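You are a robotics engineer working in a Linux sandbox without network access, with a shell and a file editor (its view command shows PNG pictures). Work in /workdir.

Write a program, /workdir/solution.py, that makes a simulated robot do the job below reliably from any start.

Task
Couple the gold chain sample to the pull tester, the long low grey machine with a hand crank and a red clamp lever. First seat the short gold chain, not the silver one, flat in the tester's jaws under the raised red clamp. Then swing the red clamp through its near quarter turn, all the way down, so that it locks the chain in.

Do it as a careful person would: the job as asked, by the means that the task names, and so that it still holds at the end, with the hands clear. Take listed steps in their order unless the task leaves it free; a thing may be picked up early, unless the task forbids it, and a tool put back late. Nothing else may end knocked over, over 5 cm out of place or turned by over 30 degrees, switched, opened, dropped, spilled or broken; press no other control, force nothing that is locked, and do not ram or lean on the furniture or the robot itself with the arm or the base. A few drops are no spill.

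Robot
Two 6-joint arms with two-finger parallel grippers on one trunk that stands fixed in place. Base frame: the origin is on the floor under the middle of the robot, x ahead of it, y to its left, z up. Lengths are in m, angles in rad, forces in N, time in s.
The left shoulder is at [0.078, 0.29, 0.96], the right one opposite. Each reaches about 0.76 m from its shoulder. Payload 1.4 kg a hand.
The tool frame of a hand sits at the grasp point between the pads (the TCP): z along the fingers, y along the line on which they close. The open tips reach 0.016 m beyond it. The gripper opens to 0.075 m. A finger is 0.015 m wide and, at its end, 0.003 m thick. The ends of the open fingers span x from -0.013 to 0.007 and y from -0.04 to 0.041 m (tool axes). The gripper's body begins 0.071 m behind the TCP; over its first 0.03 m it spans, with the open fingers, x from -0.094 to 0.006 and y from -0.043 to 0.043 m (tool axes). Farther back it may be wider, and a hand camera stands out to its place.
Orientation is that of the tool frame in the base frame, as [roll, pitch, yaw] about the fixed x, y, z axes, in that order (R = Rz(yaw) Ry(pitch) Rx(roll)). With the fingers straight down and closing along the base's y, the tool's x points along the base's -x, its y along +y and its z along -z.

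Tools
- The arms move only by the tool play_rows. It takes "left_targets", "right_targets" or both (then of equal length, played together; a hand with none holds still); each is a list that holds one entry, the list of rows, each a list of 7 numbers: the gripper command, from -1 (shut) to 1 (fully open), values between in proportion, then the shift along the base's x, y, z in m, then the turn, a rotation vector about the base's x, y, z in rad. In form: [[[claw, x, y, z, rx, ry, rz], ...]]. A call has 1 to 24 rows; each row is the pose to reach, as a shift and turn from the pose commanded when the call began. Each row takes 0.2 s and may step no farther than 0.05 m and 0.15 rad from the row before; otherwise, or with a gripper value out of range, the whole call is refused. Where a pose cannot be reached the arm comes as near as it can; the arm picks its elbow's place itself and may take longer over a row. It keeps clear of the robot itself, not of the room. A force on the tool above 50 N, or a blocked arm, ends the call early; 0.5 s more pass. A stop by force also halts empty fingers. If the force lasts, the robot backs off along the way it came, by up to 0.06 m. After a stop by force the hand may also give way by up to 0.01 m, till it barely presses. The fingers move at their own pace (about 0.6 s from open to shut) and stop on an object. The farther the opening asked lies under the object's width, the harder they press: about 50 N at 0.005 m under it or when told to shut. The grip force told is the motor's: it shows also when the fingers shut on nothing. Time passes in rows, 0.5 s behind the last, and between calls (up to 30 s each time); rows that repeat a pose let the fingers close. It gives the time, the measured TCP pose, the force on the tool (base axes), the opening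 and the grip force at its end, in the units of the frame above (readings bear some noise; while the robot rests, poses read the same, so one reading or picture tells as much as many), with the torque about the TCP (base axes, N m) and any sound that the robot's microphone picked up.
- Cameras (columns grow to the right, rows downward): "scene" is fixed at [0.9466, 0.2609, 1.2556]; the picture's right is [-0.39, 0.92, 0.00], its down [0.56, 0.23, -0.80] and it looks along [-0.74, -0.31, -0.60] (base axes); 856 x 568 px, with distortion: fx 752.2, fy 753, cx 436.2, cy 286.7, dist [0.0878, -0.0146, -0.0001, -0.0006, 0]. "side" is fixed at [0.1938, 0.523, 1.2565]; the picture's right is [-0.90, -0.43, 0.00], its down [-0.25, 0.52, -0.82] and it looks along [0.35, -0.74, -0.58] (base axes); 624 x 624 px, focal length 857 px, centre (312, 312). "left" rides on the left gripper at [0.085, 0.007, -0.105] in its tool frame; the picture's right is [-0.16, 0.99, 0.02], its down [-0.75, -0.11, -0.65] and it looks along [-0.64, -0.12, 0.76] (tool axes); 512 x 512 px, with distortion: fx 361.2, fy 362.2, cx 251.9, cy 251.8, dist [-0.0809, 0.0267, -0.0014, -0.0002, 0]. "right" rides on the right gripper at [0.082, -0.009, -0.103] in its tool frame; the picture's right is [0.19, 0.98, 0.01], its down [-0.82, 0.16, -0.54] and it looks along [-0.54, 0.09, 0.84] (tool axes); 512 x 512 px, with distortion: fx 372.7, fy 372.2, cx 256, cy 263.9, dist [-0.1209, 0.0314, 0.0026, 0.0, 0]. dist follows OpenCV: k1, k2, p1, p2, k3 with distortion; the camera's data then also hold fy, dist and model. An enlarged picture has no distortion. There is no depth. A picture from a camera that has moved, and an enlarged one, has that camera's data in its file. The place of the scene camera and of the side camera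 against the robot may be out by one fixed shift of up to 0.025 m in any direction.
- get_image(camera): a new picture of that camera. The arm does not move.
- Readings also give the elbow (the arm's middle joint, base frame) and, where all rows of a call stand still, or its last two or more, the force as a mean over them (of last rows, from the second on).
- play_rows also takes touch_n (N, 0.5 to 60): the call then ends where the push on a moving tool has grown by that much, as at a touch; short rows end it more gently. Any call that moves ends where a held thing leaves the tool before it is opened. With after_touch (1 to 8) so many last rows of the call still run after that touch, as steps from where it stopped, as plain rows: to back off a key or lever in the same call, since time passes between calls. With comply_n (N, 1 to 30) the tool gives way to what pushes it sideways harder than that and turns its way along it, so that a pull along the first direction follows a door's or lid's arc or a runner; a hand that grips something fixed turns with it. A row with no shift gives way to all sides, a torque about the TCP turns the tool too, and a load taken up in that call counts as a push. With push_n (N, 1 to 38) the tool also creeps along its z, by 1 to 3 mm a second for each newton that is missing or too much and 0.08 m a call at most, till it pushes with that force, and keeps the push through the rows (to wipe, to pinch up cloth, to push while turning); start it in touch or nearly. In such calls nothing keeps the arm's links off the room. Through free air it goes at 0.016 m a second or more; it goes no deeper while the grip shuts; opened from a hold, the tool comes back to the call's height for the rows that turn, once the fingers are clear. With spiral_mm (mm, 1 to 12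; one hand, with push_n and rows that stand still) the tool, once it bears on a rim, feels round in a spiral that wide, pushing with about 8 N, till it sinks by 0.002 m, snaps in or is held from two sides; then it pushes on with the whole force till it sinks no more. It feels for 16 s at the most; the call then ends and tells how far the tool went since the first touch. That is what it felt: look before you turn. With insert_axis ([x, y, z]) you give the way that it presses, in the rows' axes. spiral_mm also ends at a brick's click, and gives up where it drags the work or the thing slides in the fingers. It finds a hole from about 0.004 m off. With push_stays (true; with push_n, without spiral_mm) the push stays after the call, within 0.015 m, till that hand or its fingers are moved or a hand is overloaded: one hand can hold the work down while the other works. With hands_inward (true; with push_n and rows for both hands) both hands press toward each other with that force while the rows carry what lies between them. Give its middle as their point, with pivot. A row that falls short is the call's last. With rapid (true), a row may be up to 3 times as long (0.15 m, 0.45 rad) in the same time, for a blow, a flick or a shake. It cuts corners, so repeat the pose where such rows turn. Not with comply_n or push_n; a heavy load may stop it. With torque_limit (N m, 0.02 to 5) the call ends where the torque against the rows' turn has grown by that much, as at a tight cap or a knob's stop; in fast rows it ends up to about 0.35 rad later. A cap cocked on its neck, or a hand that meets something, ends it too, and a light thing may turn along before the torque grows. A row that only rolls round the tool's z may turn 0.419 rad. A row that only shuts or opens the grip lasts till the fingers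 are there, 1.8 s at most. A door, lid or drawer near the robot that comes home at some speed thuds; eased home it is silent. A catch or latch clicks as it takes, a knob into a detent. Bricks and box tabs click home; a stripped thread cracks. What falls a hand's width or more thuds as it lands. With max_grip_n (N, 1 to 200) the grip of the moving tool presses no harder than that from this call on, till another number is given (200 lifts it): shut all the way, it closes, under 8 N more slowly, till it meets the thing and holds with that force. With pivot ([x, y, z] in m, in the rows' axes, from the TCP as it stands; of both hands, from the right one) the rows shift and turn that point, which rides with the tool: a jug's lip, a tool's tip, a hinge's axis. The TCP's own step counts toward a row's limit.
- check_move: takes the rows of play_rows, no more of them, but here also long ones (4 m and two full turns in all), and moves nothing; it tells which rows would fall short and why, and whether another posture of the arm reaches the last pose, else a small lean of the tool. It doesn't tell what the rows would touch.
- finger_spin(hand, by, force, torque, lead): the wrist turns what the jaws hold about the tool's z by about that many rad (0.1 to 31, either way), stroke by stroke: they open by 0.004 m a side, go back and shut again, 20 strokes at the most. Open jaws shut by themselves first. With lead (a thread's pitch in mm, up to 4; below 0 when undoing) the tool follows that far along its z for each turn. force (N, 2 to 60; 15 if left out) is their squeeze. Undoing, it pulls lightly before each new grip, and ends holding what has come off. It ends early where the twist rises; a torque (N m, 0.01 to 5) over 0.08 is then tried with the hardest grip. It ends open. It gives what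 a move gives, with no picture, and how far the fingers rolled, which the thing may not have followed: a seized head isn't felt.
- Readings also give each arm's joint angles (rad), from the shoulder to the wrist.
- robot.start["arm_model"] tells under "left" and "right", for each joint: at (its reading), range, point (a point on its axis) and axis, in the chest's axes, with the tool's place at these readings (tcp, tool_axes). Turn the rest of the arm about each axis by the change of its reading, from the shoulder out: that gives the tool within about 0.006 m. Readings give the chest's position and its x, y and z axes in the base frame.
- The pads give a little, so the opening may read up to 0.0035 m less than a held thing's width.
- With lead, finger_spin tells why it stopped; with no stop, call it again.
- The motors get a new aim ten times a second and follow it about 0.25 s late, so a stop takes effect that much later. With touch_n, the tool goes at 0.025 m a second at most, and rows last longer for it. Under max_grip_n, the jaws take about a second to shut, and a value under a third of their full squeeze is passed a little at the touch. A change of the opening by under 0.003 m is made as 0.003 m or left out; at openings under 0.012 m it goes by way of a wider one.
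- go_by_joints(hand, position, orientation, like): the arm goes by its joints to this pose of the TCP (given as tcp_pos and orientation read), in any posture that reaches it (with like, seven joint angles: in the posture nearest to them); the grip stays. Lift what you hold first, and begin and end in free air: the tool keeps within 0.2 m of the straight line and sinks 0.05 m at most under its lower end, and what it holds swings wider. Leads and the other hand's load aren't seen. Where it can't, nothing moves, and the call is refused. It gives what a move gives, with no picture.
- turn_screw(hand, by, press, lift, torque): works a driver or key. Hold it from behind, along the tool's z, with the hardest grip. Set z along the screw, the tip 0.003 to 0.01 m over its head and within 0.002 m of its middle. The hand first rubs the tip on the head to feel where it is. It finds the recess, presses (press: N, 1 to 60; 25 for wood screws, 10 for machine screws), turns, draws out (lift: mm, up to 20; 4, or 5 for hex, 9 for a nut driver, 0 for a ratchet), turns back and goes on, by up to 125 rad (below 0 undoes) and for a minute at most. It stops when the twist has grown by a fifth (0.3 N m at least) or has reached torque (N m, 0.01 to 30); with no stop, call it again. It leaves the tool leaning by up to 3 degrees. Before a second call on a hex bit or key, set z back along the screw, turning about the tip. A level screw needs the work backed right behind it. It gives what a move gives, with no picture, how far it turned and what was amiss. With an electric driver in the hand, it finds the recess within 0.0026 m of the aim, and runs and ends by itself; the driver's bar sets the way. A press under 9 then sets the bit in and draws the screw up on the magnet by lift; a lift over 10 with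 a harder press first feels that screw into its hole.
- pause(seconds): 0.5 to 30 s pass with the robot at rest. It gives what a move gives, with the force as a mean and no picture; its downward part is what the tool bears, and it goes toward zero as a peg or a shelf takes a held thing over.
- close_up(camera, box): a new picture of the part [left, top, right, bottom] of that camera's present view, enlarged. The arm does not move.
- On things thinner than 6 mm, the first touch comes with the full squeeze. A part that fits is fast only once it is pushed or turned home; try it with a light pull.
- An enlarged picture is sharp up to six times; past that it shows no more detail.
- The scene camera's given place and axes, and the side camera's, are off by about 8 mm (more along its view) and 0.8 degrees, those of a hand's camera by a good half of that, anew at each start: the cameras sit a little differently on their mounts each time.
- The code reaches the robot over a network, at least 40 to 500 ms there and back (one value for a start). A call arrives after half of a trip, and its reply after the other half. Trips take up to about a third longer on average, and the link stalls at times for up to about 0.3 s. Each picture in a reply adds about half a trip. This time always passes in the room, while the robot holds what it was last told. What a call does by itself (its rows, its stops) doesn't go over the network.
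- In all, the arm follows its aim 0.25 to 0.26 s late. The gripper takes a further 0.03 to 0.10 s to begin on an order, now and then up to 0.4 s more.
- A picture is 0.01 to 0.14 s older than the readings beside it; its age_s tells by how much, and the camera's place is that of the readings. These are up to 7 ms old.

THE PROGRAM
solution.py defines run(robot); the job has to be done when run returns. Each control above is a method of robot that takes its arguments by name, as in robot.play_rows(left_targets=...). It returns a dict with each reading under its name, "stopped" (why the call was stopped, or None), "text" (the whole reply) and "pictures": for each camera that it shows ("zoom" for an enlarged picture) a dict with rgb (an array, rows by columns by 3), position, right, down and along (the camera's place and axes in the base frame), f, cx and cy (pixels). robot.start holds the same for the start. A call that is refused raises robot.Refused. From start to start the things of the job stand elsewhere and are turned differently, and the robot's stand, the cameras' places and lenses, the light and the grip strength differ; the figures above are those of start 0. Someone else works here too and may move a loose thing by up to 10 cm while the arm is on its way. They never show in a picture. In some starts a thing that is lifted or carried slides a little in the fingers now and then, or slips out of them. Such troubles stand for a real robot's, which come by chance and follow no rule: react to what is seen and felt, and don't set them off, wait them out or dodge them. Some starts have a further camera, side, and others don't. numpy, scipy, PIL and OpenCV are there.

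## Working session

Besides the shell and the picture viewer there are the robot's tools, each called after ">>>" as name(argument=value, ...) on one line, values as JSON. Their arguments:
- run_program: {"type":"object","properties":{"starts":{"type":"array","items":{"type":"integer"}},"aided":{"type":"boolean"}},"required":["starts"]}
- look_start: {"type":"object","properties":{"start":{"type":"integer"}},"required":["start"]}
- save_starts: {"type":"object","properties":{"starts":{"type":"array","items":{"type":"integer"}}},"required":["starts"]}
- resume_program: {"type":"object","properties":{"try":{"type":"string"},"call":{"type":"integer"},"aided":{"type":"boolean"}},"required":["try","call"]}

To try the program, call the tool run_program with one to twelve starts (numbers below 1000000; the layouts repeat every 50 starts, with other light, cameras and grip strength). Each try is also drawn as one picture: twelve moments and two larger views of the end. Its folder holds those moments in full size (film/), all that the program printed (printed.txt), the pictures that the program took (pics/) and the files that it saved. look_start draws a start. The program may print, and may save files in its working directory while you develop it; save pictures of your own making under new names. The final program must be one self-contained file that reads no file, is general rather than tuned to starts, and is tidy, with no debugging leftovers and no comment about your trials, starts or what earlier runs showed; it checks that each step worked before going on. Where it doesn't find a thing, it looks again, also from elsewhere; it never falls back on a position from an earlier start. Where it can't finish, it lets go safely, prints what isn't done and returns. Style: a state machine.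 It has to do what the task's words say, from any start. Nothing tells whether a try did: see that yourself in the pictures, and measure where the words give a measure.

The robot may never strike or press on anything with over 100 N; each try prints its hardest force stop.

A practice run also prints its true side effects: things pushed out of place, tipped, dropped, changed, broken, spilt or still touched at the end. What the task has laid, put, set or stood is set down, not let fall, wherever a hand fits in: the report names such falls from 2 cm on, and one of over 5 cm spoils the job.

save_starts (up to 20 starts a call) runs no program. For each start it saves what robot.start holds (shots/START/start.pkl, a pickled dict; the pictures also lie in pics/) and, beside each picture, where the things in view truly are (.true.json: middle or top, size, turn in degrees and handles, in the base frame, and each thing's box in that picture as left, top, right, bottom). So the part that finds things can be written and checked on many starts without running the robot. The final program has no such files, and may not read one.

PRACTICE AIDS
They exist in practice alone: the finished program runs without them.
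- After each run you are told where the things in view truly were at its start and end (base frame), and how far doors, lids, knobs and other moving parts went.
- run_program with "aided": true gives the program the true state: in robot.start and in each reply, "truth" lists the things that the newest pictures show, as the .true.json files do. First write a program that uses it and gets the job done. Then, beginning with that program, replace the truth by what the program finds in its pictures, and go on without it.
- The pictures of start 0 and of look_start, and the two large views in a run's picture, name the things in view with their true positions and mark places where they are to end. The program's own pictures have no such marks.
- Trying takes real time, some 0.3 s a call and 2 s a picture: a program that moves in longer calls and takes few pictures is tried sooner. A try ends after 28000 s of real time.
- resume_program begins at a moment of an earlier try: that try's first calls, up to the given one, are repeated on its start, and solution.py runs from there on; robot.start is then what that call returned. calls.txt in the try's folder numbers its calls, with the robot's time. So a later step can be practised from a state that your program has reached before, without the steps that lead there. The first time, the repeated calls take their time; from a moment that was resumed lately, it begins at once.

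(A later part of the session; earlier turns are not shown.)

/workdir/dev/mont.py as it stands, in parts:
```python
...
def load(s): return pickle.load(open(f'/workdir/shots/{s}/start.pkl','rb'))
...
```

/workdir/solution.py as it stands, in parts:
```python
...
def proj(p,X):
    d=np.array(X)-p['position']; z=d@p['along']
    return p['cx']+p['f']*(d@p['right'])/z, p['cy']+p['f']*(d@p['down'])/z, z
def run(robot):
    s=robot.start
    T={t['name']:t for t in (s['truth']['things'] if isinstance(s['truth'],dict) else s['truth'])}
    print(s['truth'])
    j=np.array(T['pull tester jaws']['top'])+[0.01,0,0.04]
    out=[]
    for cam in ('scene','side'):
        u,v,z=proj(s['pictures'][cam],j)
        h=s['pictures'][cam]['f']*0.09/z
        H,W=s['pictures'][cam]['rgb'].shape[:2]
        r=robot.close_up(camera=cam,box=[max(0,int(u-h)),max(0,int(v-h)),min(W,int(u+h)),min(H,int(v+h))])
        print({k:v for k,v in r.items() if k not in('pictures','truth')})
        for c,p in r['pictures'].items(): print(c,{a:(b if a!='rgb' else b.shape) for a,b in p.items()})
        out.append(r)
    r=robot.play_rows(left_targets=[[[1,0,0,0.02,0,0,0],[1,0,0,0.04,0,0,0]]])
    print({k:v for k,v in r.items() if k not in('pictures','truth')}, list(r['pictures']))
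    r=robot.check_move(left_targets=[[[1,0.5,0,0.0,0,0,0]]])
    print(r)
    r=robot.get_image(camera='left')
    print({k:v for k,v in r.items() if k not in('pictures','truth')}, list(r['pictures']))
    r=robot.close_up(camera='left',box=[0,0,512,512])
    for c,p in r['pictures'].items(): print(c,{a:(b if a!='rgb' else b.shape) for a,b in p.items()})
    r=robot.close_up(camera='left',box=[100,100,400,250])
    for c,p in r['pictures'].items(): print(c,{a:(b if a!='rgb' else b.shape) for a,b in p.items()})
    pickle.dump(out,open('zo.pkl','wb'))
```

View /workdir/dev/a.png

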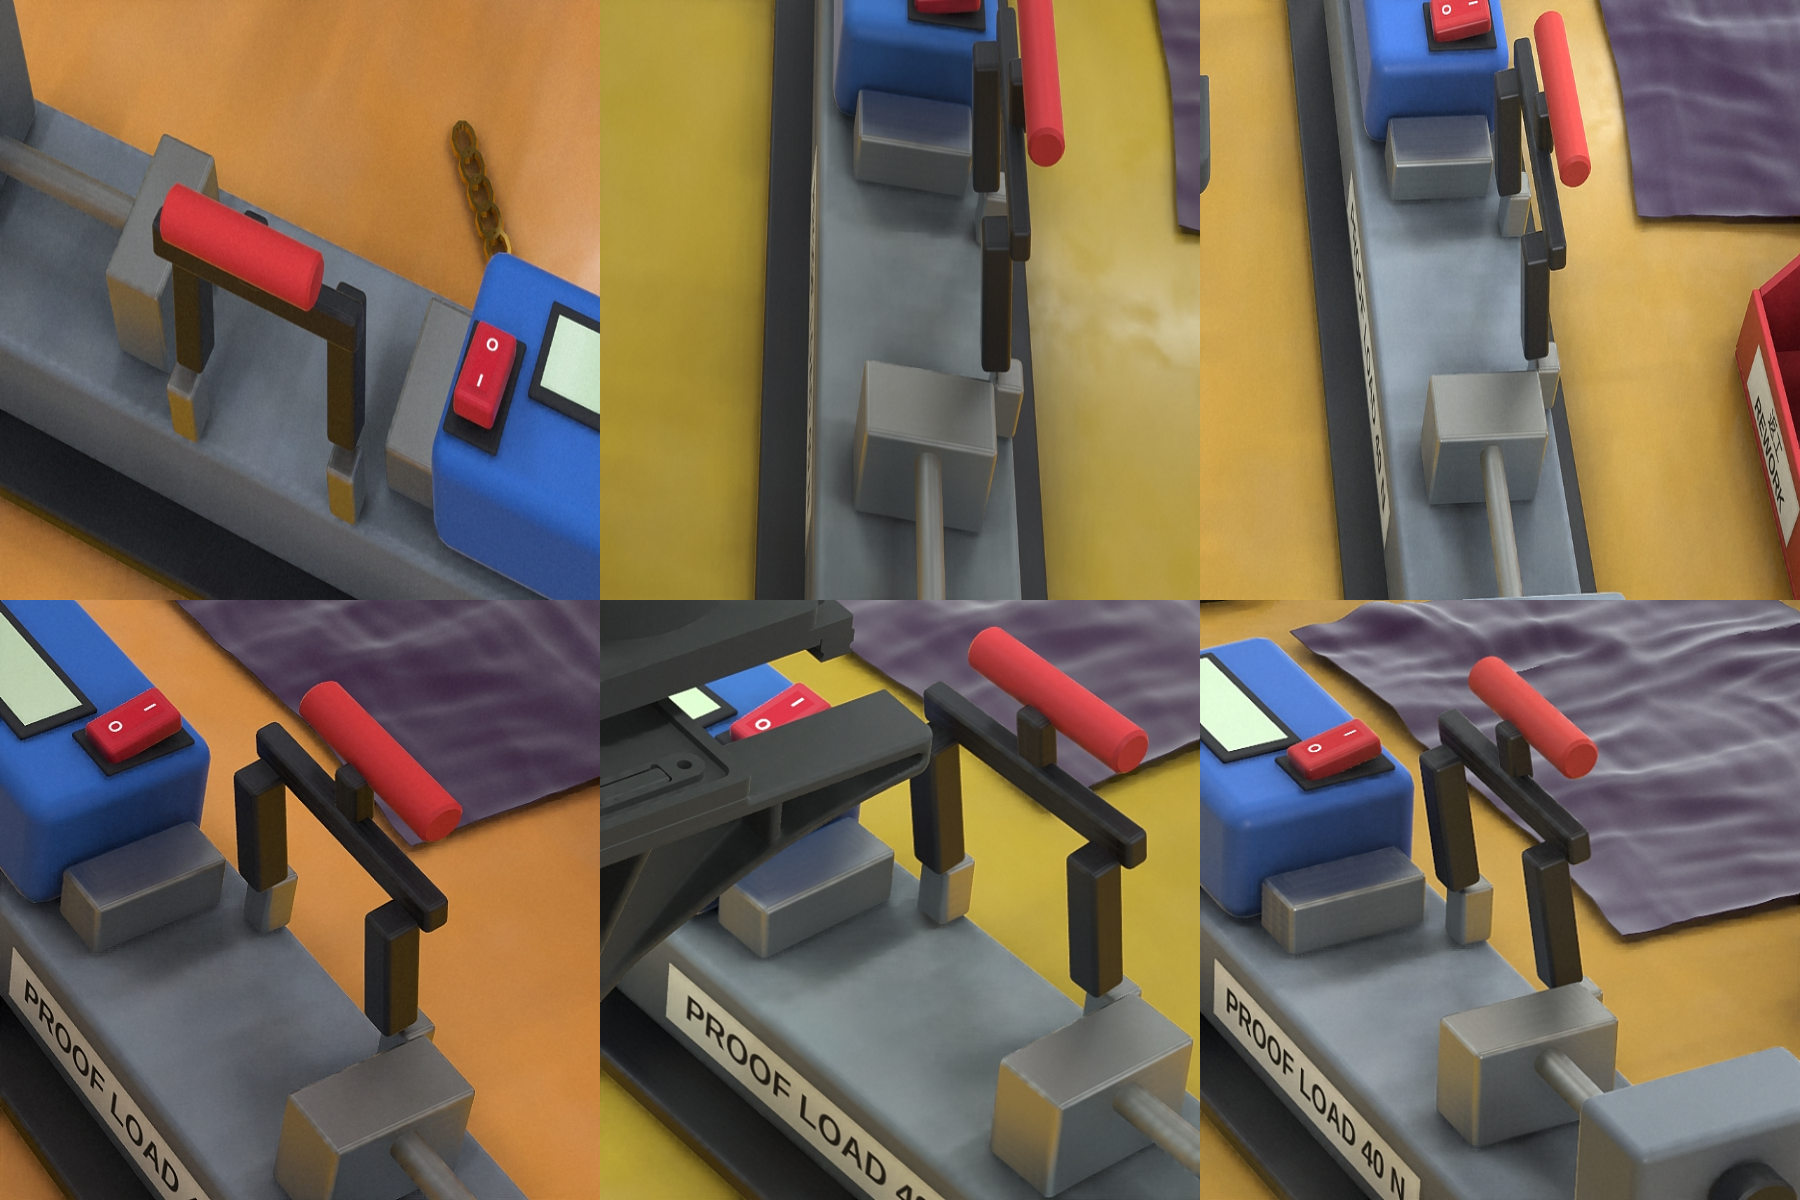

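```bash
cd /workdir; cat > dev/base.py <<'E'
import numpy as np, cv2, pickle, time
from scipy.spatial.transform import Rotation as Rot
np.set_printoptions(precision=4,suppress=True,linewidth=170)
def unit(v): 
    v=np.asarray(v,float); return v/np.linalg.norm(v)
def rv(v): return Rot.from_rotvec(v).as_matrix()
def vec(R): return Rot.from_matrix(R).as_rotvec()
def eul(e): return Rot.from_euler('xyz',e).as_matrix()
DOWN=np.diag([-1.,1,-1])
JI=[0,1,3,4,5,6]
class Kin:
    def __init__(s,start,hand):
        m=start['arm_model'][hand]; c=np.array(start['chest position'])
        s.q0=np.array(m['at'])[JI]; s.rng=np.array(m['range'])[JI]
        s.P=np.array(m['point'])[JI]+c; s.A=np.array([unit(a) for a in np.array(m['axis'])[JI]])
        s.p0=np.array(m['tcp'])+c; s.R0=Rot.from_matrix(np.array(m['tool_axes']).T).as_matrix()
    def fk(s,q,jac=False):
        R=np.eye(3); t=np.zeros(3); ax=[]; pt=[]
        for a,p,d in zip(s.A,s.P,np.asarray(q)-s.q0):
            ax.append(R@a); pt.append(R@p+t)
            Q=cv2.Rodrigues(a*d)[0]; t=t+R@(p-Q@p); R=R@Q
        p=R@s.p0+t
        if jac:
            ax=np.array(ax); return p,R@s.R0,np.vstack([np.cross(ax,p-np.array(pt)).T,ax.T])
        return p,R@s.R0
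    def ik(s,p,R,q=None):
        q=s.q0.copy() if q is None else np.array(q)
        for i in range(60):
            a,B,J=s.fk(q,True); e=np.r_[p-a,vec(R@B.T)]
            if np.abs(e).max()<1e-4: return q
            d=np.linalg.solve(J.T@J+1e-4*np.eye(6),J.T@e); d*=min(1,0.4/np.abs(d).max())
            q=np.clip(q+d,s.rng[:,0],s.rng[:,1])
        return None
class Rec:
    def __init__(s,robot): s.r=robot; s.log=[('start',{},robot.start)]; s.start=robot.start; s.Refused=robot.Refused
    def __getattr__(s,n):
        def f(**k):
            r=getattr(s.r,n)(**k); s.log.append((n,k,r)); return r
        return f
    def save(s): pickle.dump(s.log,open('log.pkl','wb'))
class Arm:
    def __init__(s,robot,hand):
        s.robot=robot; s.h=hand; s.k=Kin(robot.start,hand); s.read(robot.start); s.cp=s.p.copy(); s.cR=s.R.copy(); s.g=1
    def read(s,r):
        h=s.h; s.r=r; s.p=np.array(r[h+'_tcp_pos']); s.R=eul(r[h+'_orientation']); s.q=np.array(r[h+'_joint angles'])[JI]; s.F=np.array(r[h+'_force']); s.op=r[h+'_opening']
    def rep(s,tag=''):
        a,B=s.k.fk(s.q)
        ex={k:v for k,v in s.r.items() if not k.startswith(('left','right','chest','text','truth','pictures','time')) and v is not None}
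        print(tag,s.h,'t',s.r['time'],'p',s.p,'p-cmd',((s.p-s.cp)*1e3).round(1),'rot',np.degrees(vec(s.R@s.cR.T)).round(1),'fk',((a-s.p)*1e3).round(1),'F',s.F,'op',s.op,ex)
    def move(s,p=None,R=None,g=None,step=0.03,hold=0,**kw):
        p=s.cp if p is None else np.array(p,float); R=s.cR if R is None else R
        if g is not None: s.g=g
        d=p-s.cp; w=vec(R@s.cR.T)
        n=int(max(1,np.ceil(np.linalg.norm(d)/step),np.ceil(np.linalg.norm(w)/0.14)))
        rows=[[float(s.g),*map(float,d*i/n),*map(float,w*i/n)] for i in list(range(1,n+1))+[n]*hold]
        r=s.robot.play_rows(**{s.h+'_targets':[rows]},**kw); s.cp=p.copy(); s.cR=R.copy(); s.read(r); return r
    def go(s,p,R):
        r=s.robot.go_by_joints(hand=s.h,position=[float(x) for x in p],orientation=[float(x) for x in Rot.from_matrix(R).as_euler('xyz')])
        s.cp=np.array(p,float); s.cR=R.copy(); s.read(r); return r
def truth(r):
    T={}
    for t in r['truth']: T.setdefault(t['name'],t)
    return T
def rx(a): return rv([np.radians(a),0,0])
def ry(a): return rv([0,np.radians(a),0])
def rz(a): return rv([0,0,np.radians(a)])
def run(robot):
    robot=Rec(robot)
    try: main(robot)
    finally: robot.save()
E
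cat > dev/e1.py <<'E'
def main(robot):
    T=truth(robot.start); J=np.array(T['pull tester jaws']['top']); Y=rz(T['pull tester jaws']['yaw']+90)
    A={h:Arm(robot,h) for h in ('left','right')}
    for h,sg in (('left',1),('right',-1)):
        a=A[h]; a.move([a.p[0],a.p[1],max(a.p[2],J[2]+0.2)]); a.move([0.27,sg*0.36,J[2]+0.25],DOWN); a.rep('park')
    for cam in ('scene','side'):
        p=robot.start['pictures'][cam]; d=J-p['position']; z=d@p['along']
        u,v=p['cx']+p['f']*(d@p['right'])/z, p['cy']+p['f']*(d@p['down'])/z
        hh=p['f']*0.2/z; H,W=p['rgb'].shape[:2]
        robot.close_up(camera=cam,box=[max(0,int(u-hh)),max(0,int(v-hh*.7)),min(W,int(u+hh)),min(H,int(v+hh*.7))])
    for h,sg in (('left',1),('right',-1)):
        a=A[h]
        poses=[([0.36,sg*0.08,J[2]+0.28],ry(-20)@DOWN,1),
               (J+Y@[-0.12,0,0.2],Y@ry(-25)@DOWN,1),
               (J+Y@[-0.08,0,0.11],Y@ry(-20)@DOWN,1),
               (J+Y@[-0.16,sg*0.12,0.12],Y@ry(-10)@rz(-sg*40)@DOWN,1),
               (J+Y@[-0.12,sg*0.03,0.14],Y@ry(-35)@rz(-sg*90)@DOWN,0.2),
               (J+Y@[-0.05,0,0.06],Y@ry(-35)@rz(-sg*90)@DOWN,-0.65),
               (J+Y@[-0.025,0,0.04],Y@ry(-35)@rz(-sg*90)@DOWN,-0.65),
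               (J+Y@[-0.12,0,0.2],Y@ry(-25)@DOWN,-1)]
        for i,(p,R,g) in enumerate(poses):
            if a.k.ik(np.array(p),R) is None: print('no ik',i); continue
            a.move(p,R,g,hold=2); a.rep(str(i)); robot.get_image(camera=h)
            if i==4:
                for cam in ('scene','side'):
                    p=robot.start['pictures'][cam]; d=a.p-a.R[:,2]*0.04-a.R[:,0]*0.02-p['position']; z=d@p['along']
                    u,v=p['cx']+p['f']*(d@p['right'])/z, p['cy']+p['f']*(d@p['down'])/z
                    hh=p['f']*0.11/z; H,W=p['rgb'].shape[:2]
                    try: robot.close_up(camera=cam,box=[max(0,int(u-hh)),max(0,int(v-hh)),min(W,int(u+hh)),min(H,int(v+hh))])
                    except robot.Refused: pass
        a.move([0.27,sg*0.36,J[2]+0.25],DOWN,1)
E
cat dev/base.py dev/e1.py > solution.py
```

```text
(no output)
```

>>> run_program(starts=[11], aided=true)

```text
start 11: the program ran to its end; ended at 56 s after 44 calls; force stops 0; side effects: none; picture: runs/004_start11/film.png
truly, at the start (base frame, m): chain test length middle [0.379, -0.095, 0.719], turned 147.0 degrees; pull tester jaws top [0.558, -0.019, 0.765], turned -86.0 degrees; pull tester clamp middle [0.59, -0.017, 0.841], turned to 80.0 degrees (shut 0.0, open 80.0); pull tester power switch middle [0.564, 0.072, 0.817], turned to -0.0 degrees (shut 0.0, open 24.0); chain test length middle [0.398, 0.263, 0.719], turned -86.0 degrees; pull tester crank middle [0.579, -0.247, 0.775], turned to 0.0 degrees (shut 0.0, open 360.0)
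truly, at the end (base frame, m): chain test length middle [0.379, -0.095, 0.719], turned 147.0 degrees; pull tester jaws top [0.558, -0.019, 0.765], turned -86.0 degrees; pull tester clamp middle [0.59, -0.017, 0.841], turned to 80.0 degrees (shut 0.0, open 80.0); chain test length middle [0.398, 0.263, 0.719], turned -86.0 degrees; magnifying glass middle [0.533, 0.479, 0.725], turned -91.0 degrees; pull tester crank middle [0.579, -0.247, 0.775], turned to 0.0 degrees (shut 0.0, open 360.0); green pass tub middle [0.523, -0.513, 0.741], turned -123.0 degrees
truly, parts that move: pull tester clamp turns from 0 (shut) to 80 (open) degrees: 80 at the start, 80 to 80 on the way, 80 at the end; pull tester power switch turns from 0 (shut) to 24 (open) degrees: -0 at the start, -0 to -0 on the way, -0 at the end; pull tester crank turns from 0 (shut) to 360 (open) degrees: 0 at the start, 0 to 0 on the way, 0 at the end
park left t 3.3 p [0.2694 0.3627 1.0132] p-cmd [-0.6  2.7 -1.8] rot [0.2 0.8 0.1] fk [0.1 0.1 0.3] F [-0.3 -0.5 -1.7] op 0.075 {}
park right t 6.7 p [ 0.2705 -0.3589  1.0133] p-cmd [ 0.5  1.1 -1.7] rot [-0.3  0.8  0.1] fk [ 0.5 -0.3  0.2] F [ 1.1 -0.6 -0.3] op 0.075 {}
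0 left t 10.1 p [0.3594 0.0817 1.0468] p-cmd [-0.6  1.7  1.8] rot [-0.5  0.  -0.5] fk [ 0.3 -0.1  0. ] F [-2.8  4.2 -3.4] op 0.075 {}
1 left t 12.6 p [ 0.4388 -0.0269  0.9685] p-cmd [0.5 0.5 3.5] rot [-0.6 -0.1 -0.3] fk [-0.3  0.3 -0.1] F [-5.2  5.8 -2.6] op 0.075 {}
2 left t 14.7 p [ 0.4761 -0.024   0.88  ] p-cmd [-2.1  0.6  5. ] rot [-0.3 -0.5 -0. ] fk [ 0.4  0.1 -0.1] F [-5.9  4.4 -0.9] op 0.075 {}
3 left t 17.1 p [0.3886 0.0883 0.8827] p-cmd [-1.4 -1.2 -2.3] rot [0.3 0.3 0.1] fk [-0.2  0.   0.2] F [ 4. -4.  0.] op 0.075 {}
4 left t 19.8 p [0.4363 0.0024 0.9109] p-cmd [ 0.1 -0.2  5.9] rot [-0.8 -0.   0.3] fk [-0.  -0.6  0.1] F [ 0.7 -0.2  1.3] op 0.045 {}
5 left t 22.3 p [ 0.5076 -0.0234  0.8302] p-cmd [-0.5 -0.9  5.2] rot [-0.4 -0.5  0.2] fk [-0.2 -0.3 -0. ] F [-5.7  5.3  0.4] op 0.0129 {}
6 left t 23.9 p [ 0.5327 -0.0218  0.8094] p-cmd [-0.4 -1.1  4.4] rot [-0.4 -0.6  0.3] fk [0.2 0.1 0.4] F [-6.1  5.4  0.9] op 0.0129 {}
7 left t 27.7 p [ 0.4384 -0.0277  0.959 ] p-cmd [ 0.1 -0.3 -6. ] rot [ 0.8  0.1 -0.3] fk [-0.   0.2  0.3] F [ 0.2  1.  -1.3] op 0.0 {}
0 right t 34.6 p [ 0.3582 -0.0811  1.0485] p-cmd [-1.8 -1.1  3.5] rot [0.6 0.  0.4] fk [-0.1  0.1  0. ] F [-2.7 -3.8 -3.5] op 0.075 {}
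1 right t 36.8 p [ 0.4363 -0.0299  0.9676] p-cmd [-2.  -2.5  2.6] rot [ 0.4  0.4 -0.2] fk [0.  0.2 0.1] F [-4.1 -3.  -1.7] op 0.075 {}
2 right t 38.9 p [ 0.4751 -0.0256  0.8777] p-cmd [-3.1 -1.   2.7] rot [-0.4 -0.3 -0.2] fk [-0.1  0.1  0.3] F [-5.4 -3.6 -0.9] op 0.075 {}
3 right t 41.4 p [ 0.4067 -0.1502  0.8811] p-cmd [-0.1 -0.3 -3.9] rot [-0.3  0.4  0.1] fk [-0.4  0.5  0. ] F [ 1.8  1.9 -0.4] op 0.075 {}
4 right t 44.1 p [ 0.4405 -0.0583  0.9007] p-cmd [ 0.1 -1.  -4.3] rot [-0.2  1.  -0.2] fk [0.1 0.3 0.5] F [ 4.   2.9 -0.8] op 0.045 {}
5 right t 46.6 p [ 0.5064 -0.0222  0.8283] p-cmd [-1.7  0.3  3.3] rot [-0.1 -0.2 -0.4] fk [-0.2  0.3  0.6] F [-4.3 -3.   1. ] op 0.0129 {}
6 right t 48.3 p [ 0.5313 -0.0201  0.8099] p-cmd [-1.8  0.6  4.9] rot [-0.1 -0.2 -0.5] fk [-0.4  0.2  0.1] F [-3.2 -2.6  1.2] op 0.0129 {}
7 right t 52.0 p [ 0.4366 -0.0261  0.957 ] p-cmd [-1.7  1.3 -8. ] rot [-0.9  0.6  0.4] fk [0.1 0.2 0.1] F [-3.7 -2.9 -3.8] op 0.0 {}
```

```bash
cd /workdir; cat > dev/sheet.py <<'E'
import sys,cv2,glob,numpy as np,os
def sheet(ims,cols,W,out='/workdir/dev/a.png',labels=None,H=None):
    H=H or W
    o=[]
    for i,im in enumerate(ims):
        s=min(W/im.shape[1],H/im.shape[0]); r=cv2.resize(im,None,fx=s,fy=s,interpolation=cv2.INTER_AREA if s<1 else cv2.INTER_CUBIC)[:H,:W]
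        c=np.zeros((H,W,3),np.uint8); c[:r.shape[0],:r.shape[1]]=r
        if labels: cv2.putText(c,str(labels[i]),(3,15),0,0.5,(0,0,0),3); cv2.putText(c,str(labels[i]),(3,15),0,0.5,(255,255,255),1)
        o.append(c)
    while len(o)%cols: o.append(o[0]*0)
    cv2.imwrite(out,np.vstack([np.hstack(o[i:i+cols]) for i in range(0,len(o),cols)]))
if __name__=='__main__':
    f=sys.argv[3:]
    sheet([cv2.imread(x) for x in f],int(sys.argv[1]),int(sys.argv[2]),labels=[os.path.basename(x)[:-4] for x in f])
E
ls runs/004_start11/pics/*.png | wc -l; python dev/sheet.py 4 480 $(ls runs/004_start11/pics/*.png | tail -n +7 | head -10) $(ls runs/004_start11/pics/*right.png | tail -n 3 | head -2)
```

```text
26
```

View /workdir/dev/a.png

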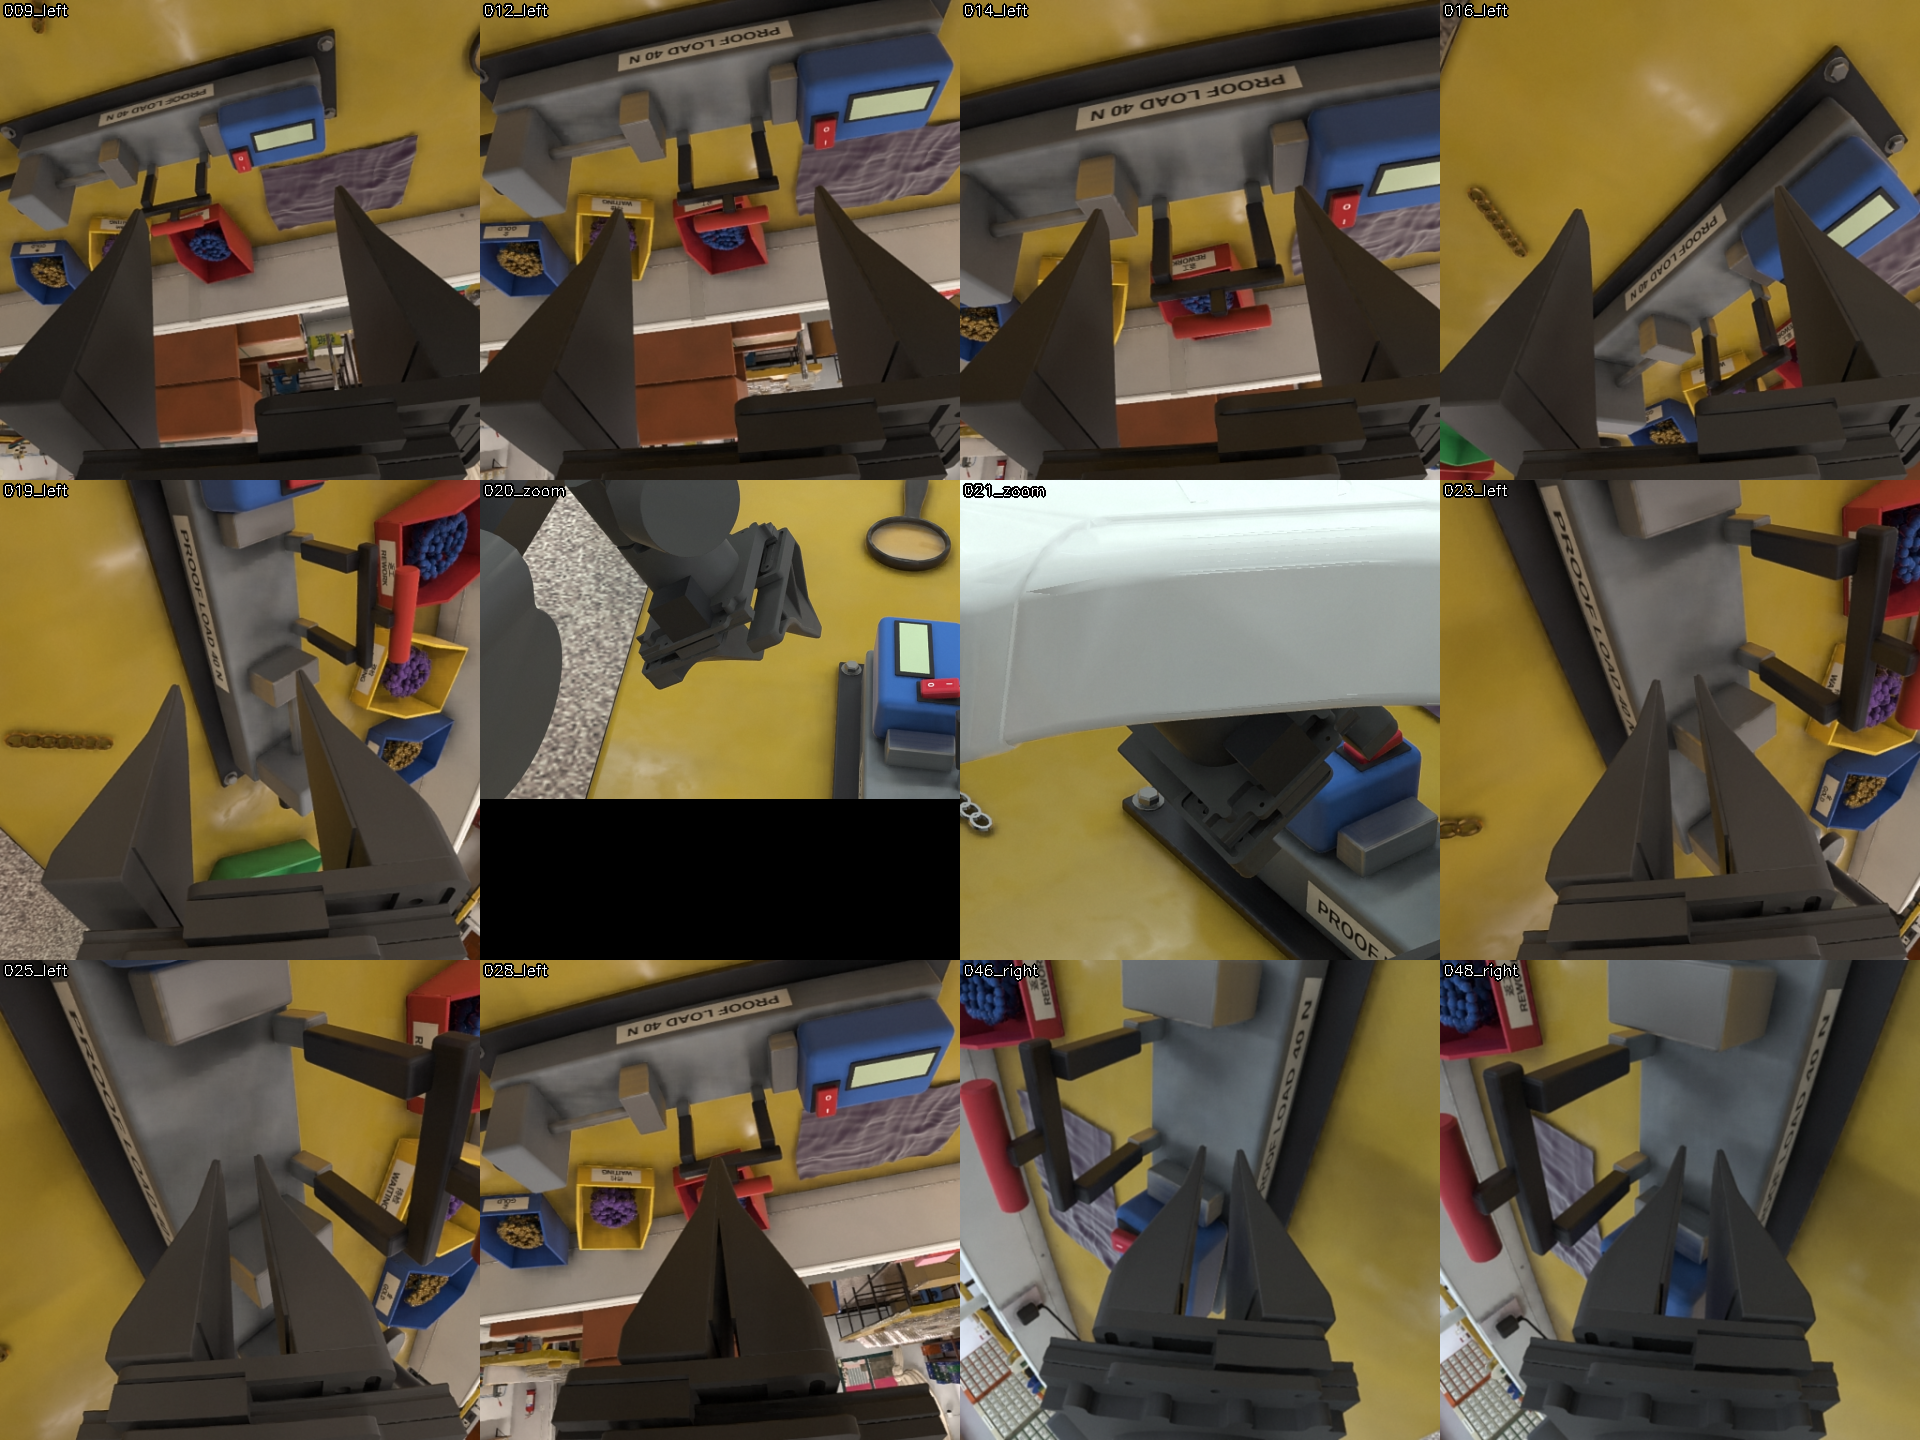

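```bash
cd /workdir; cat >> dev/base.py <<'E'
_L=open('dbg.txt','w')
def print(*a):
    _L.write(' '.join(str(x) for x in a)+'\n'); _L.flush()
E
cat dev/base.py dev/e1.py > solution.py
cat > dev/tr.py <<'E'
import json,glob,os
import numpy as np
np.set_printoptions(precision=3,suppress=True,linewidth=170)
def gt(s):
    T={}; ch=[]
    for f in sorted(glob.glob(f'/workdir/shots/{s}/pics/*.true.json')):
        th=json.load(open(f))['things']
        for i,t in enumerate(th):
            if t['name']=='chain test length' and not (i==0 and len(th)>1 and th[1]['name']=='pull tester jaws'): ch.append(t); continue
            T.setdefault(t['name'],t)
    for t in ch:
        if t['centre']!=T['chain test length']['centre']: T['silver']=t
    return T
if __name__=='__main__':
  rows=[]
  for s in range(40):
    T=gt(s); J=np.array(T['pull tester jaws']['top']); cr=np.array(T['pull tester crank']['pivot'])-J; sw=np.array(T['pull tester power switch']['pivot'])-J
    pv=np.array(T['pull tester clamp']['pivot'])-J; h=np.array(T['pull tester clamp']['handles'][0])-J
    c=T['chain test length']; tz=c['foot_top_z'][0]-J[2]
    d=sw-cr; L=np.hypot(*d[:2]); a=np.degrees(np.arctan2(d[1],d[0]))-90
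    y=np.radians(T['pull tester jaws']['yaw']+90); R=np.array([[np.cos(y),np.sin(y),0],[-np.sin(y),np.cos(y),0],[0,0,1]])
    sc=L/0.27; sz=(cr[2]-tz)/0.096
    S=np.array([sc,sc,sz])
    rows.append(np.r_[sc,sz,sz/sc,a-np.degrees(y),c['size'][0]/sc*1e3,tz/sz*1e3,R@cr/S*1e3,R@sw/S*1e3,R@pv/S*1e3,R@(h-pv)/sc*1e3,(J[2]+tz)])
    print(s,'%.3f %.3f'%(sc,sz),'gold',(R@(np.array(c['centre'])-J)/S)[:2],'silver',(R@(np.array(T['silver']['centre'])-J)/S)[:2] if 'silver' in T else None,'mag',(R@(np.array(T['magnifying glass']['centre'])-J)/S)[:2] if 'magnifying glass' in T else None,'tub',(R@(np.array(T['green pass tub']['centre'])-J)/S)[:2] if 'green pass tub' in T else None)
  rows=np.array(rows); print(rows.mean(0)); print(rows.std(0)); print(rows.min(0)); print(rows.max(0))
E
python dev/tr.py
```

```text
0 0.952 0.906 gold [-0.132  0.099] silver None mag None tub None
1 1.034 1.083 gold [-0.17   0.155] silver [-0.121  0.3  ] mag [0.015 0.47 ] tub [-0.044 -0.481]
2 1.022 1.010 gold [-0.1    0.243] silver None mag None tub None
3 0.952 0.917 gold [-0.142 -0.141] silver [-0.118  0.274] mag None tub [-0.076 -0.421]
4 1.032 0.948 gold [-0.084  0.376] silver None mag None tub None
5 0.968 1.031 gold [-0.096  0.044] silver [-0.127  0.281] mag None tub None
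6 0.929 0.948 gold [-0.139 -0.071] silver [-0.131  0.302] mag None tub [-0.066 -0.424]
7 0.925 0.885 gold [-0.198  0.273] silver [-0.123  0.557] mag [0.058 0.426] tub None
8 1.026 0.948 gold [-0.168 -0.003] silver [-0.119  0.369] mag None tub None
9 1.073 1.156 gold [-0.142  0.078] silver [-0.068  0.392] mag [0.096 0.448] tub [-0.114 -0.389]
10 0.974 1.021 gold [-0.197  0.11 ] silver [-0.127  0.333] mag None tub None
11 1.067 1.010 gold [-0.172 -0.059] silver [-0.131  0.274] mag None tub None
12 1.072 1.115 gold [-0.113  0.089] silver [-0.126  0.47 ] mag [0.081 0.488] tub [-0.11  -0.414]
13 1.053 0.990 gold [-0.195  0.009] silver [-0.125  0.29 ] mag None tub None
14 0.959 0.896 gold [-0.108  0.027] silver [-0.124  0.192] mag [0.037 0.424] tub [-0.09  -0.461]Traceback (most recent call last):
  File "/workdir/dev/tr.py", line 17, in <module>
    T=gt(s); J=np.array(T['pull tester jaws']['top']); cr=np.array(T['pull tester crank']['pivot'])-J; sw=np.array(T['pull tester power switch']['pivot'])-J
                                                                   ~^^^^^^^^^^^^^^^^^^^^^
KeyError: 'pull tester crank'
```

>>> run_program(starts=[2,5,27], aided=true)

```text
start 2: the program ran to its end; ended at 61 s after 38 calls; force stops 0; side effects: none; picture: runs/005_start2/film.png
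truly, at the start (base frame, m): chain test length middle [0.458, 0.207, 0.748], turned 68.0 degrees; pull tester jaws top [0.573, -0.036, 0.794], turned -87.0 degrees; pull tester clamp middle [0.605, -0.034, 0.868], turned to 80.0 degrees (shut 0.0, open 80.0); pull tester power switch middle [0.581, 0.052, 0.846], turned to -0.0 degrees (shut 0.0, open 24.0); pull tester crank middle [0.589, -0.254, 0.805], turned to 0.0 degrees (shut 0.0, open 360.0)
truly, at the end (base frame, m): chain test length middle [0.458, 0.207, 0.748], turned 68.0 degrees; pull tester jaws top [0.573, -0.036, 0.794], turned -87.0 degrees; pull tester clamp middle [0.605, -0.034, 0.868], turned to 80.0 degrees (shut 0.0, open 80.0); pull tester crank middle [0.589, -0.254, 0.805], turned to 0.0 degrees (shut 0.0, open 360.0); pull tester power switch middle [0.581, 0.052, 0.846], turned to -0.0 degrees (shut 0.0, open 24.0)
truly, parts that move: pull tester clamp turns from 0 (shut) to 80 (open) degrees: 80 at the start, 80 to 80 on the way, 80 at the end; pull tester power switch turns from 0 (shut) to 24 (open) degrees: -0 at the start, -0 to -0 on the way, -0 at the end; pull tester crank turns from 0 (shut) to 360 (open) degrees: 0 at the start, 0 to 0 on the way, 0 at the end

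start 5: the program ran to its end; ended at 50 s after 34 calls; force stops 0; side effects: none; picture: runs/005_start5/film.png
truly, at the start (base frame, m): chain test length middle [0.521, -0.044, 0.73], turned 42.0 degrees; pull tester jaws top [0.613, -0.088, 0.777], turned -91.0 degrees; pull tester clamp middle [0.643, -0.089, 0.849], turned to 80.0 degrees (shut 0.0, open 80.0); chain test length middle [0.495, 0.186, 0.73], turned -91.0 degrees; pull tester power switch middle [0.627, -0.006, 0.831], turned to -0.0 degrees (shut 0.0, open 24.0); pull tester crank middle [0.611, -0.295, 0.79], turned to 0.0 degrees (shut 0.0, open 360.0)
truly, at the end (base frame, m): chain test length middle [0.521, -0.044, 0.73], turned 42.0 degrees; pull tester jaws top [0.613, -0.088, 0.777], turned -91.0 degrees; pull tester clamp middle [0.643, -0.089, 0.849], turned to 80.0 degrees (shut 0.0, open 80.0); chain test length middle [0.495, 0.186, 0.73], turned -91.0 degrees; green pass tub middle [0.516, -0.52, 0.752], turned -104.0 degrees; pull tester crank middle [0.611, -0.295, 0.79], turned to 0.0 degrees (shut 0.0, open 360.0)
truly, parts that move: pull tester clamp turns from 0 (shut) to 80 (open) degrees: 80 at the start, 80 to 80 on the way, 80 at the end; pull tester power switch turns from 0 (shut) to 24 (open) degrees: -0 at the start, -0 to -0 on the way, -0 at the end; pull tester crank turns from 0 (shut) to 360 (open) degrees: 0 at the start, 0 to 0 on the way, 0 at the end

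start 27: the program ran to its end; ended at 67 s after 44 calls; force stops 0; side effects: none; picture: runs/005_start27/film.png
truly, at the start (base frame, m): chain test length middle [0.364, 0.024, 0.668], turned -42.0 degrees; pull tester jaws top [0.526, -0.04, 0.709], turned -87.0 degrees; pull tester clamp middle [0.554, -0.038, 0.775], turned to 80.0 degrees (shut 0.0, open 80.0); pull tester power switch middle [0.533, 0.04, 0.754], turned to -0.0 degrees (shut 0.0, open 24.0); chain test length middle [0.398, 0.271, 0.668], turned -87.0 degrees; pull tester crank middle [0.541, -0.237, 0.717], turned to 0.0 degrees (shut 0.0, open 360.0); magnifying glass middle [0.57, 0.318, 0.674], turned -11.0 degrees
truly, at the end (base frame, m): chain test length middle [0.364, 0.024, 0.668], turned -42.0 degrees; pull tester jaws top [0.526, -0.04, 0.709], turned -87.0 degrees; pull tester clamp middle [0.554, -0.038, 0.775], turned to 80.0 degrees (shut 0.0, open 80.0); chain test length middle [0.398, 0.271, 0.668], turned -87.0 degrees; nickel tester power switch middle [0.446, 0.57, 0.753], turned to -0.0 degrees (shut 0.0, open 24.0); green pass tub middle [0.474, -0.419, 0.689], turned -125.0 degrees; nickel tester test button middle [0.447, 0.617, 0.757], slid to -0.0 (shut 0.0, open 0.004); pull tester crank middle [0.541, -0.237, 0.717], turned to 0.0 degrees (shut 0.0, open 360.0); magnifying glass middle [0.57, 0.318, 0.674], turned -11.0 degrees
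truly, parts that move: pull tester clamp turns from 0 (shut) to 80 (open) degrees: 80 at the start, 80 to 80 on the way, 80 at the end; pull tester power switch turns from 0 (shut) to 24 (open) degrees: -0 at the start, -0 to -0 on the way, -0 at the end; pull tester crank turns from 0 (shut) to 360 (open) degrees: 0 at the start, 0 to 0 on the way, 0 at the end; nickel tester power switch turns from 0 (shut) to 24 (open) degrees: -0 at the start, -0 to -0 on the way, -0 at the end; nickel tester test button slides from 0 (shut) to 4 (open) mm: -0 at the start, -0 to -0 on the way, -0 at the end
```

```bash
cd /workdir; python - <<'E'
s=open('dev/tr.py').read()
s=s.replace("    T=gt(s); J=","    T=gt(s)\n    if 'pull tester crank' not in T or 'pull tester power switch' not in T: continue\n    J=")
open('dev/tr.py','w').write(s)
E
python dev/tr.py | tail -n +16
python - <<'E'
import cv2,numpy as np
ims=[cv2.resize(cv2.imread(f'/workdir/runs/004_start11/pics/{n}.png'),None,fx=2,fy=2,interpolation=cv2.INTER_CUBIC) for n in ('009_left','012_left')]
ims=[i[:600] for i in ims]
o=np.vstack(ims)
cv2.imwrite('/workdir/dev/a.png',np.clip(o*1.3,0,255).astype(np.uint8))
E
ls runs/005_start*/pics/*zoom.png
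```

```text
16 1.046 1.000 gold [-0.177  0.138] silver [-0.12  0.42] mag None tub None
17 1.063 0.990 gold [-0.183 -0.032] silver [-0.136  0.275] mag None tub [-0.116 -0.435]
19 1.076 1.031 gold [-0.105  0.136] silver [-0.073  0.418] mag None tub None
20 1.057 0.990 gold [-0.182  0.156] silver [-0.117  0.566] mag None tub None
21 0.974 0.896 gold [-0.068  0.142] silver [-0.138  0.48 ] mag None tub None
22 1.037 1.062 gold [-0.043  0.251] silver [-0.126  0.499] mag None tub None
23 0.921 0.958 gold [-0.037  0.264] silver [-0.053  0.393] mag [0.093 0.418] tub [-0.11  -0.438]
25 1.036 1.021 gold [-0.191  0.151] silver [-0.083  0.426] mag None tub [-0.071 -0.501]
26 1.029 1.083 gold [-0.071  0.184] silver [-0.132  0.533] mag [0.051 0.506] tub [-0.067 -0.502]
27 0.926 0.896 gold [-0.171  0.078] silver [-0.12   0.343] mag [0.068 0.384] tub None
28 1.054 0.969 gold [-0.167  0.073] silver [-0.131  0.342] mag None tub None
29 0.959 0.906 gold [-0.128  0.099] silver [-0.121  0.322] mag None tub None
30 1.047 1.042 gold [-0.197  0.345] silver [-0.124  0.568] mag [0.054 0.463] tub [-0.06  -0.454]
31 1.043 1.083 gold [-0.116 -0.1  ] silver [-0.121  0.239] mag [0.009 0.432] tub [-0.104 -0.436]
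33 1.062 1.104 gold [-0.136  0.014] silver [-0.136  0.382] mag [0.037 0.41 ] tub [-0.069 -0.504]
35 1.071 1.031 gold [-0.212 -0.148] silver [-0.133  0.278] mag None tub None
36 0.935 0.990 gold [-0.171  0.4  ] silver [-0.121  0.53 ] mag [0.047 0.436] tub [-0.063 -0.406]
37 0.919 0.979 gold [-0.212  0.003] silver [-0.14   0.271] mag None tub [-0.083 -0.379]
38 0.953 0.906 gold [-0.16   0.038] silver [-0.128  0.204] mag None tub [-0.118 -0.433]
39 0.971 1.021 gold [-0.184  0.18 ] silver None mag None tub [-0.091 -0.417]
[   1.006    0.995    0.989   -2.136   82.198  -48.569    3.112 -184.516   47.431   13.174   85.293   49.534   37.174    0.016   16.132   -0.888   -0.044   85.436
    0.726]
[0.054 0.07  0.052 0.288 0.29  0.345 0.912 0.436 0.345 0.599 0.435 0.35  0.395 0.475 0.448 0.828 0.254 0.45  0.059]
[   0.919    0.885    0.918   -2.639   81.578  -49.116    0.956 -185.287   46.884   11.608   84.531   48.923   36.344   -0.891   15.273   -2.16    -0.869   84.307
    0.626]
[   1.076    1.156    1.077   -1.619   82.761  -48.       4.575 -183.785   48.      14.303   85.949   50.424   37.931    0.954   16.941    0.       0.883   86.142
    0.872]
runs/005_start2/pics/006_zoom.png
runs/005_start2/pics/007_zoom.png
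runs/005_start2/pics/016_zoom.png
runs/005_start2/pics/017_zoom.png
runs/005_start2/pics/037_zoom.png
runs/005_start2/pics/038_zoom.png
runs/005_start27/pics/006_zoom.png
runs/005_start27/pics/007_zoom.png
runs/005_start27/pics/020_zoom.png
runs/005_start27/pics/021_zoom.png
runs/005_start27/pics/044_zoom.png
runs/005_start27/pics/045_zoom.png
runs/005_start5/pics/006_zoom.png
runs/005_start5/pics/007_zoom.png
runs/005_start5/pics/015_zoom.png
runs/005_start5/pics/016_zoom.png
runs/005_start5/pics/031_zoom.png
runs/005_start5/pics/032_zoom.png
```

```bash
cd /workdir; python - <<'E'
import cv2,numpy as np,glob
f=[sorted(glob.glob(f'/workdir/runs/{r}/pics/*zoom.png'))[0] for r in ('004_start11','005_start2','005_start5','005_start27')]
print(f)
ims=[cv2.imread(x)[:568,:856] for x in f]
print([i.shape for i in ims])
o=np.zeros((1200,1800,3),np.uint8)
for i,m in enumerate(ims): o[i//2*600:i//2*600+m.shape[0],i%2*900:i%2*900+m.shape[1]]=m
cv2.imwrite('/workdir/dev/a.png',o)
E
```

```text
['/workdir/runs/004_start11/pics/006_zoom.png', '/workdir/runs/005_start2/pics/006_zoom.png', '/workdir/runs/005_start5/pics/006_zoom.png', '/workdir/runs/005_start27/pics/006_zoom.png']
[(568, 856, 3), (568, 856, 3), (568, 856, 3), (568, 856, 3)]
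```

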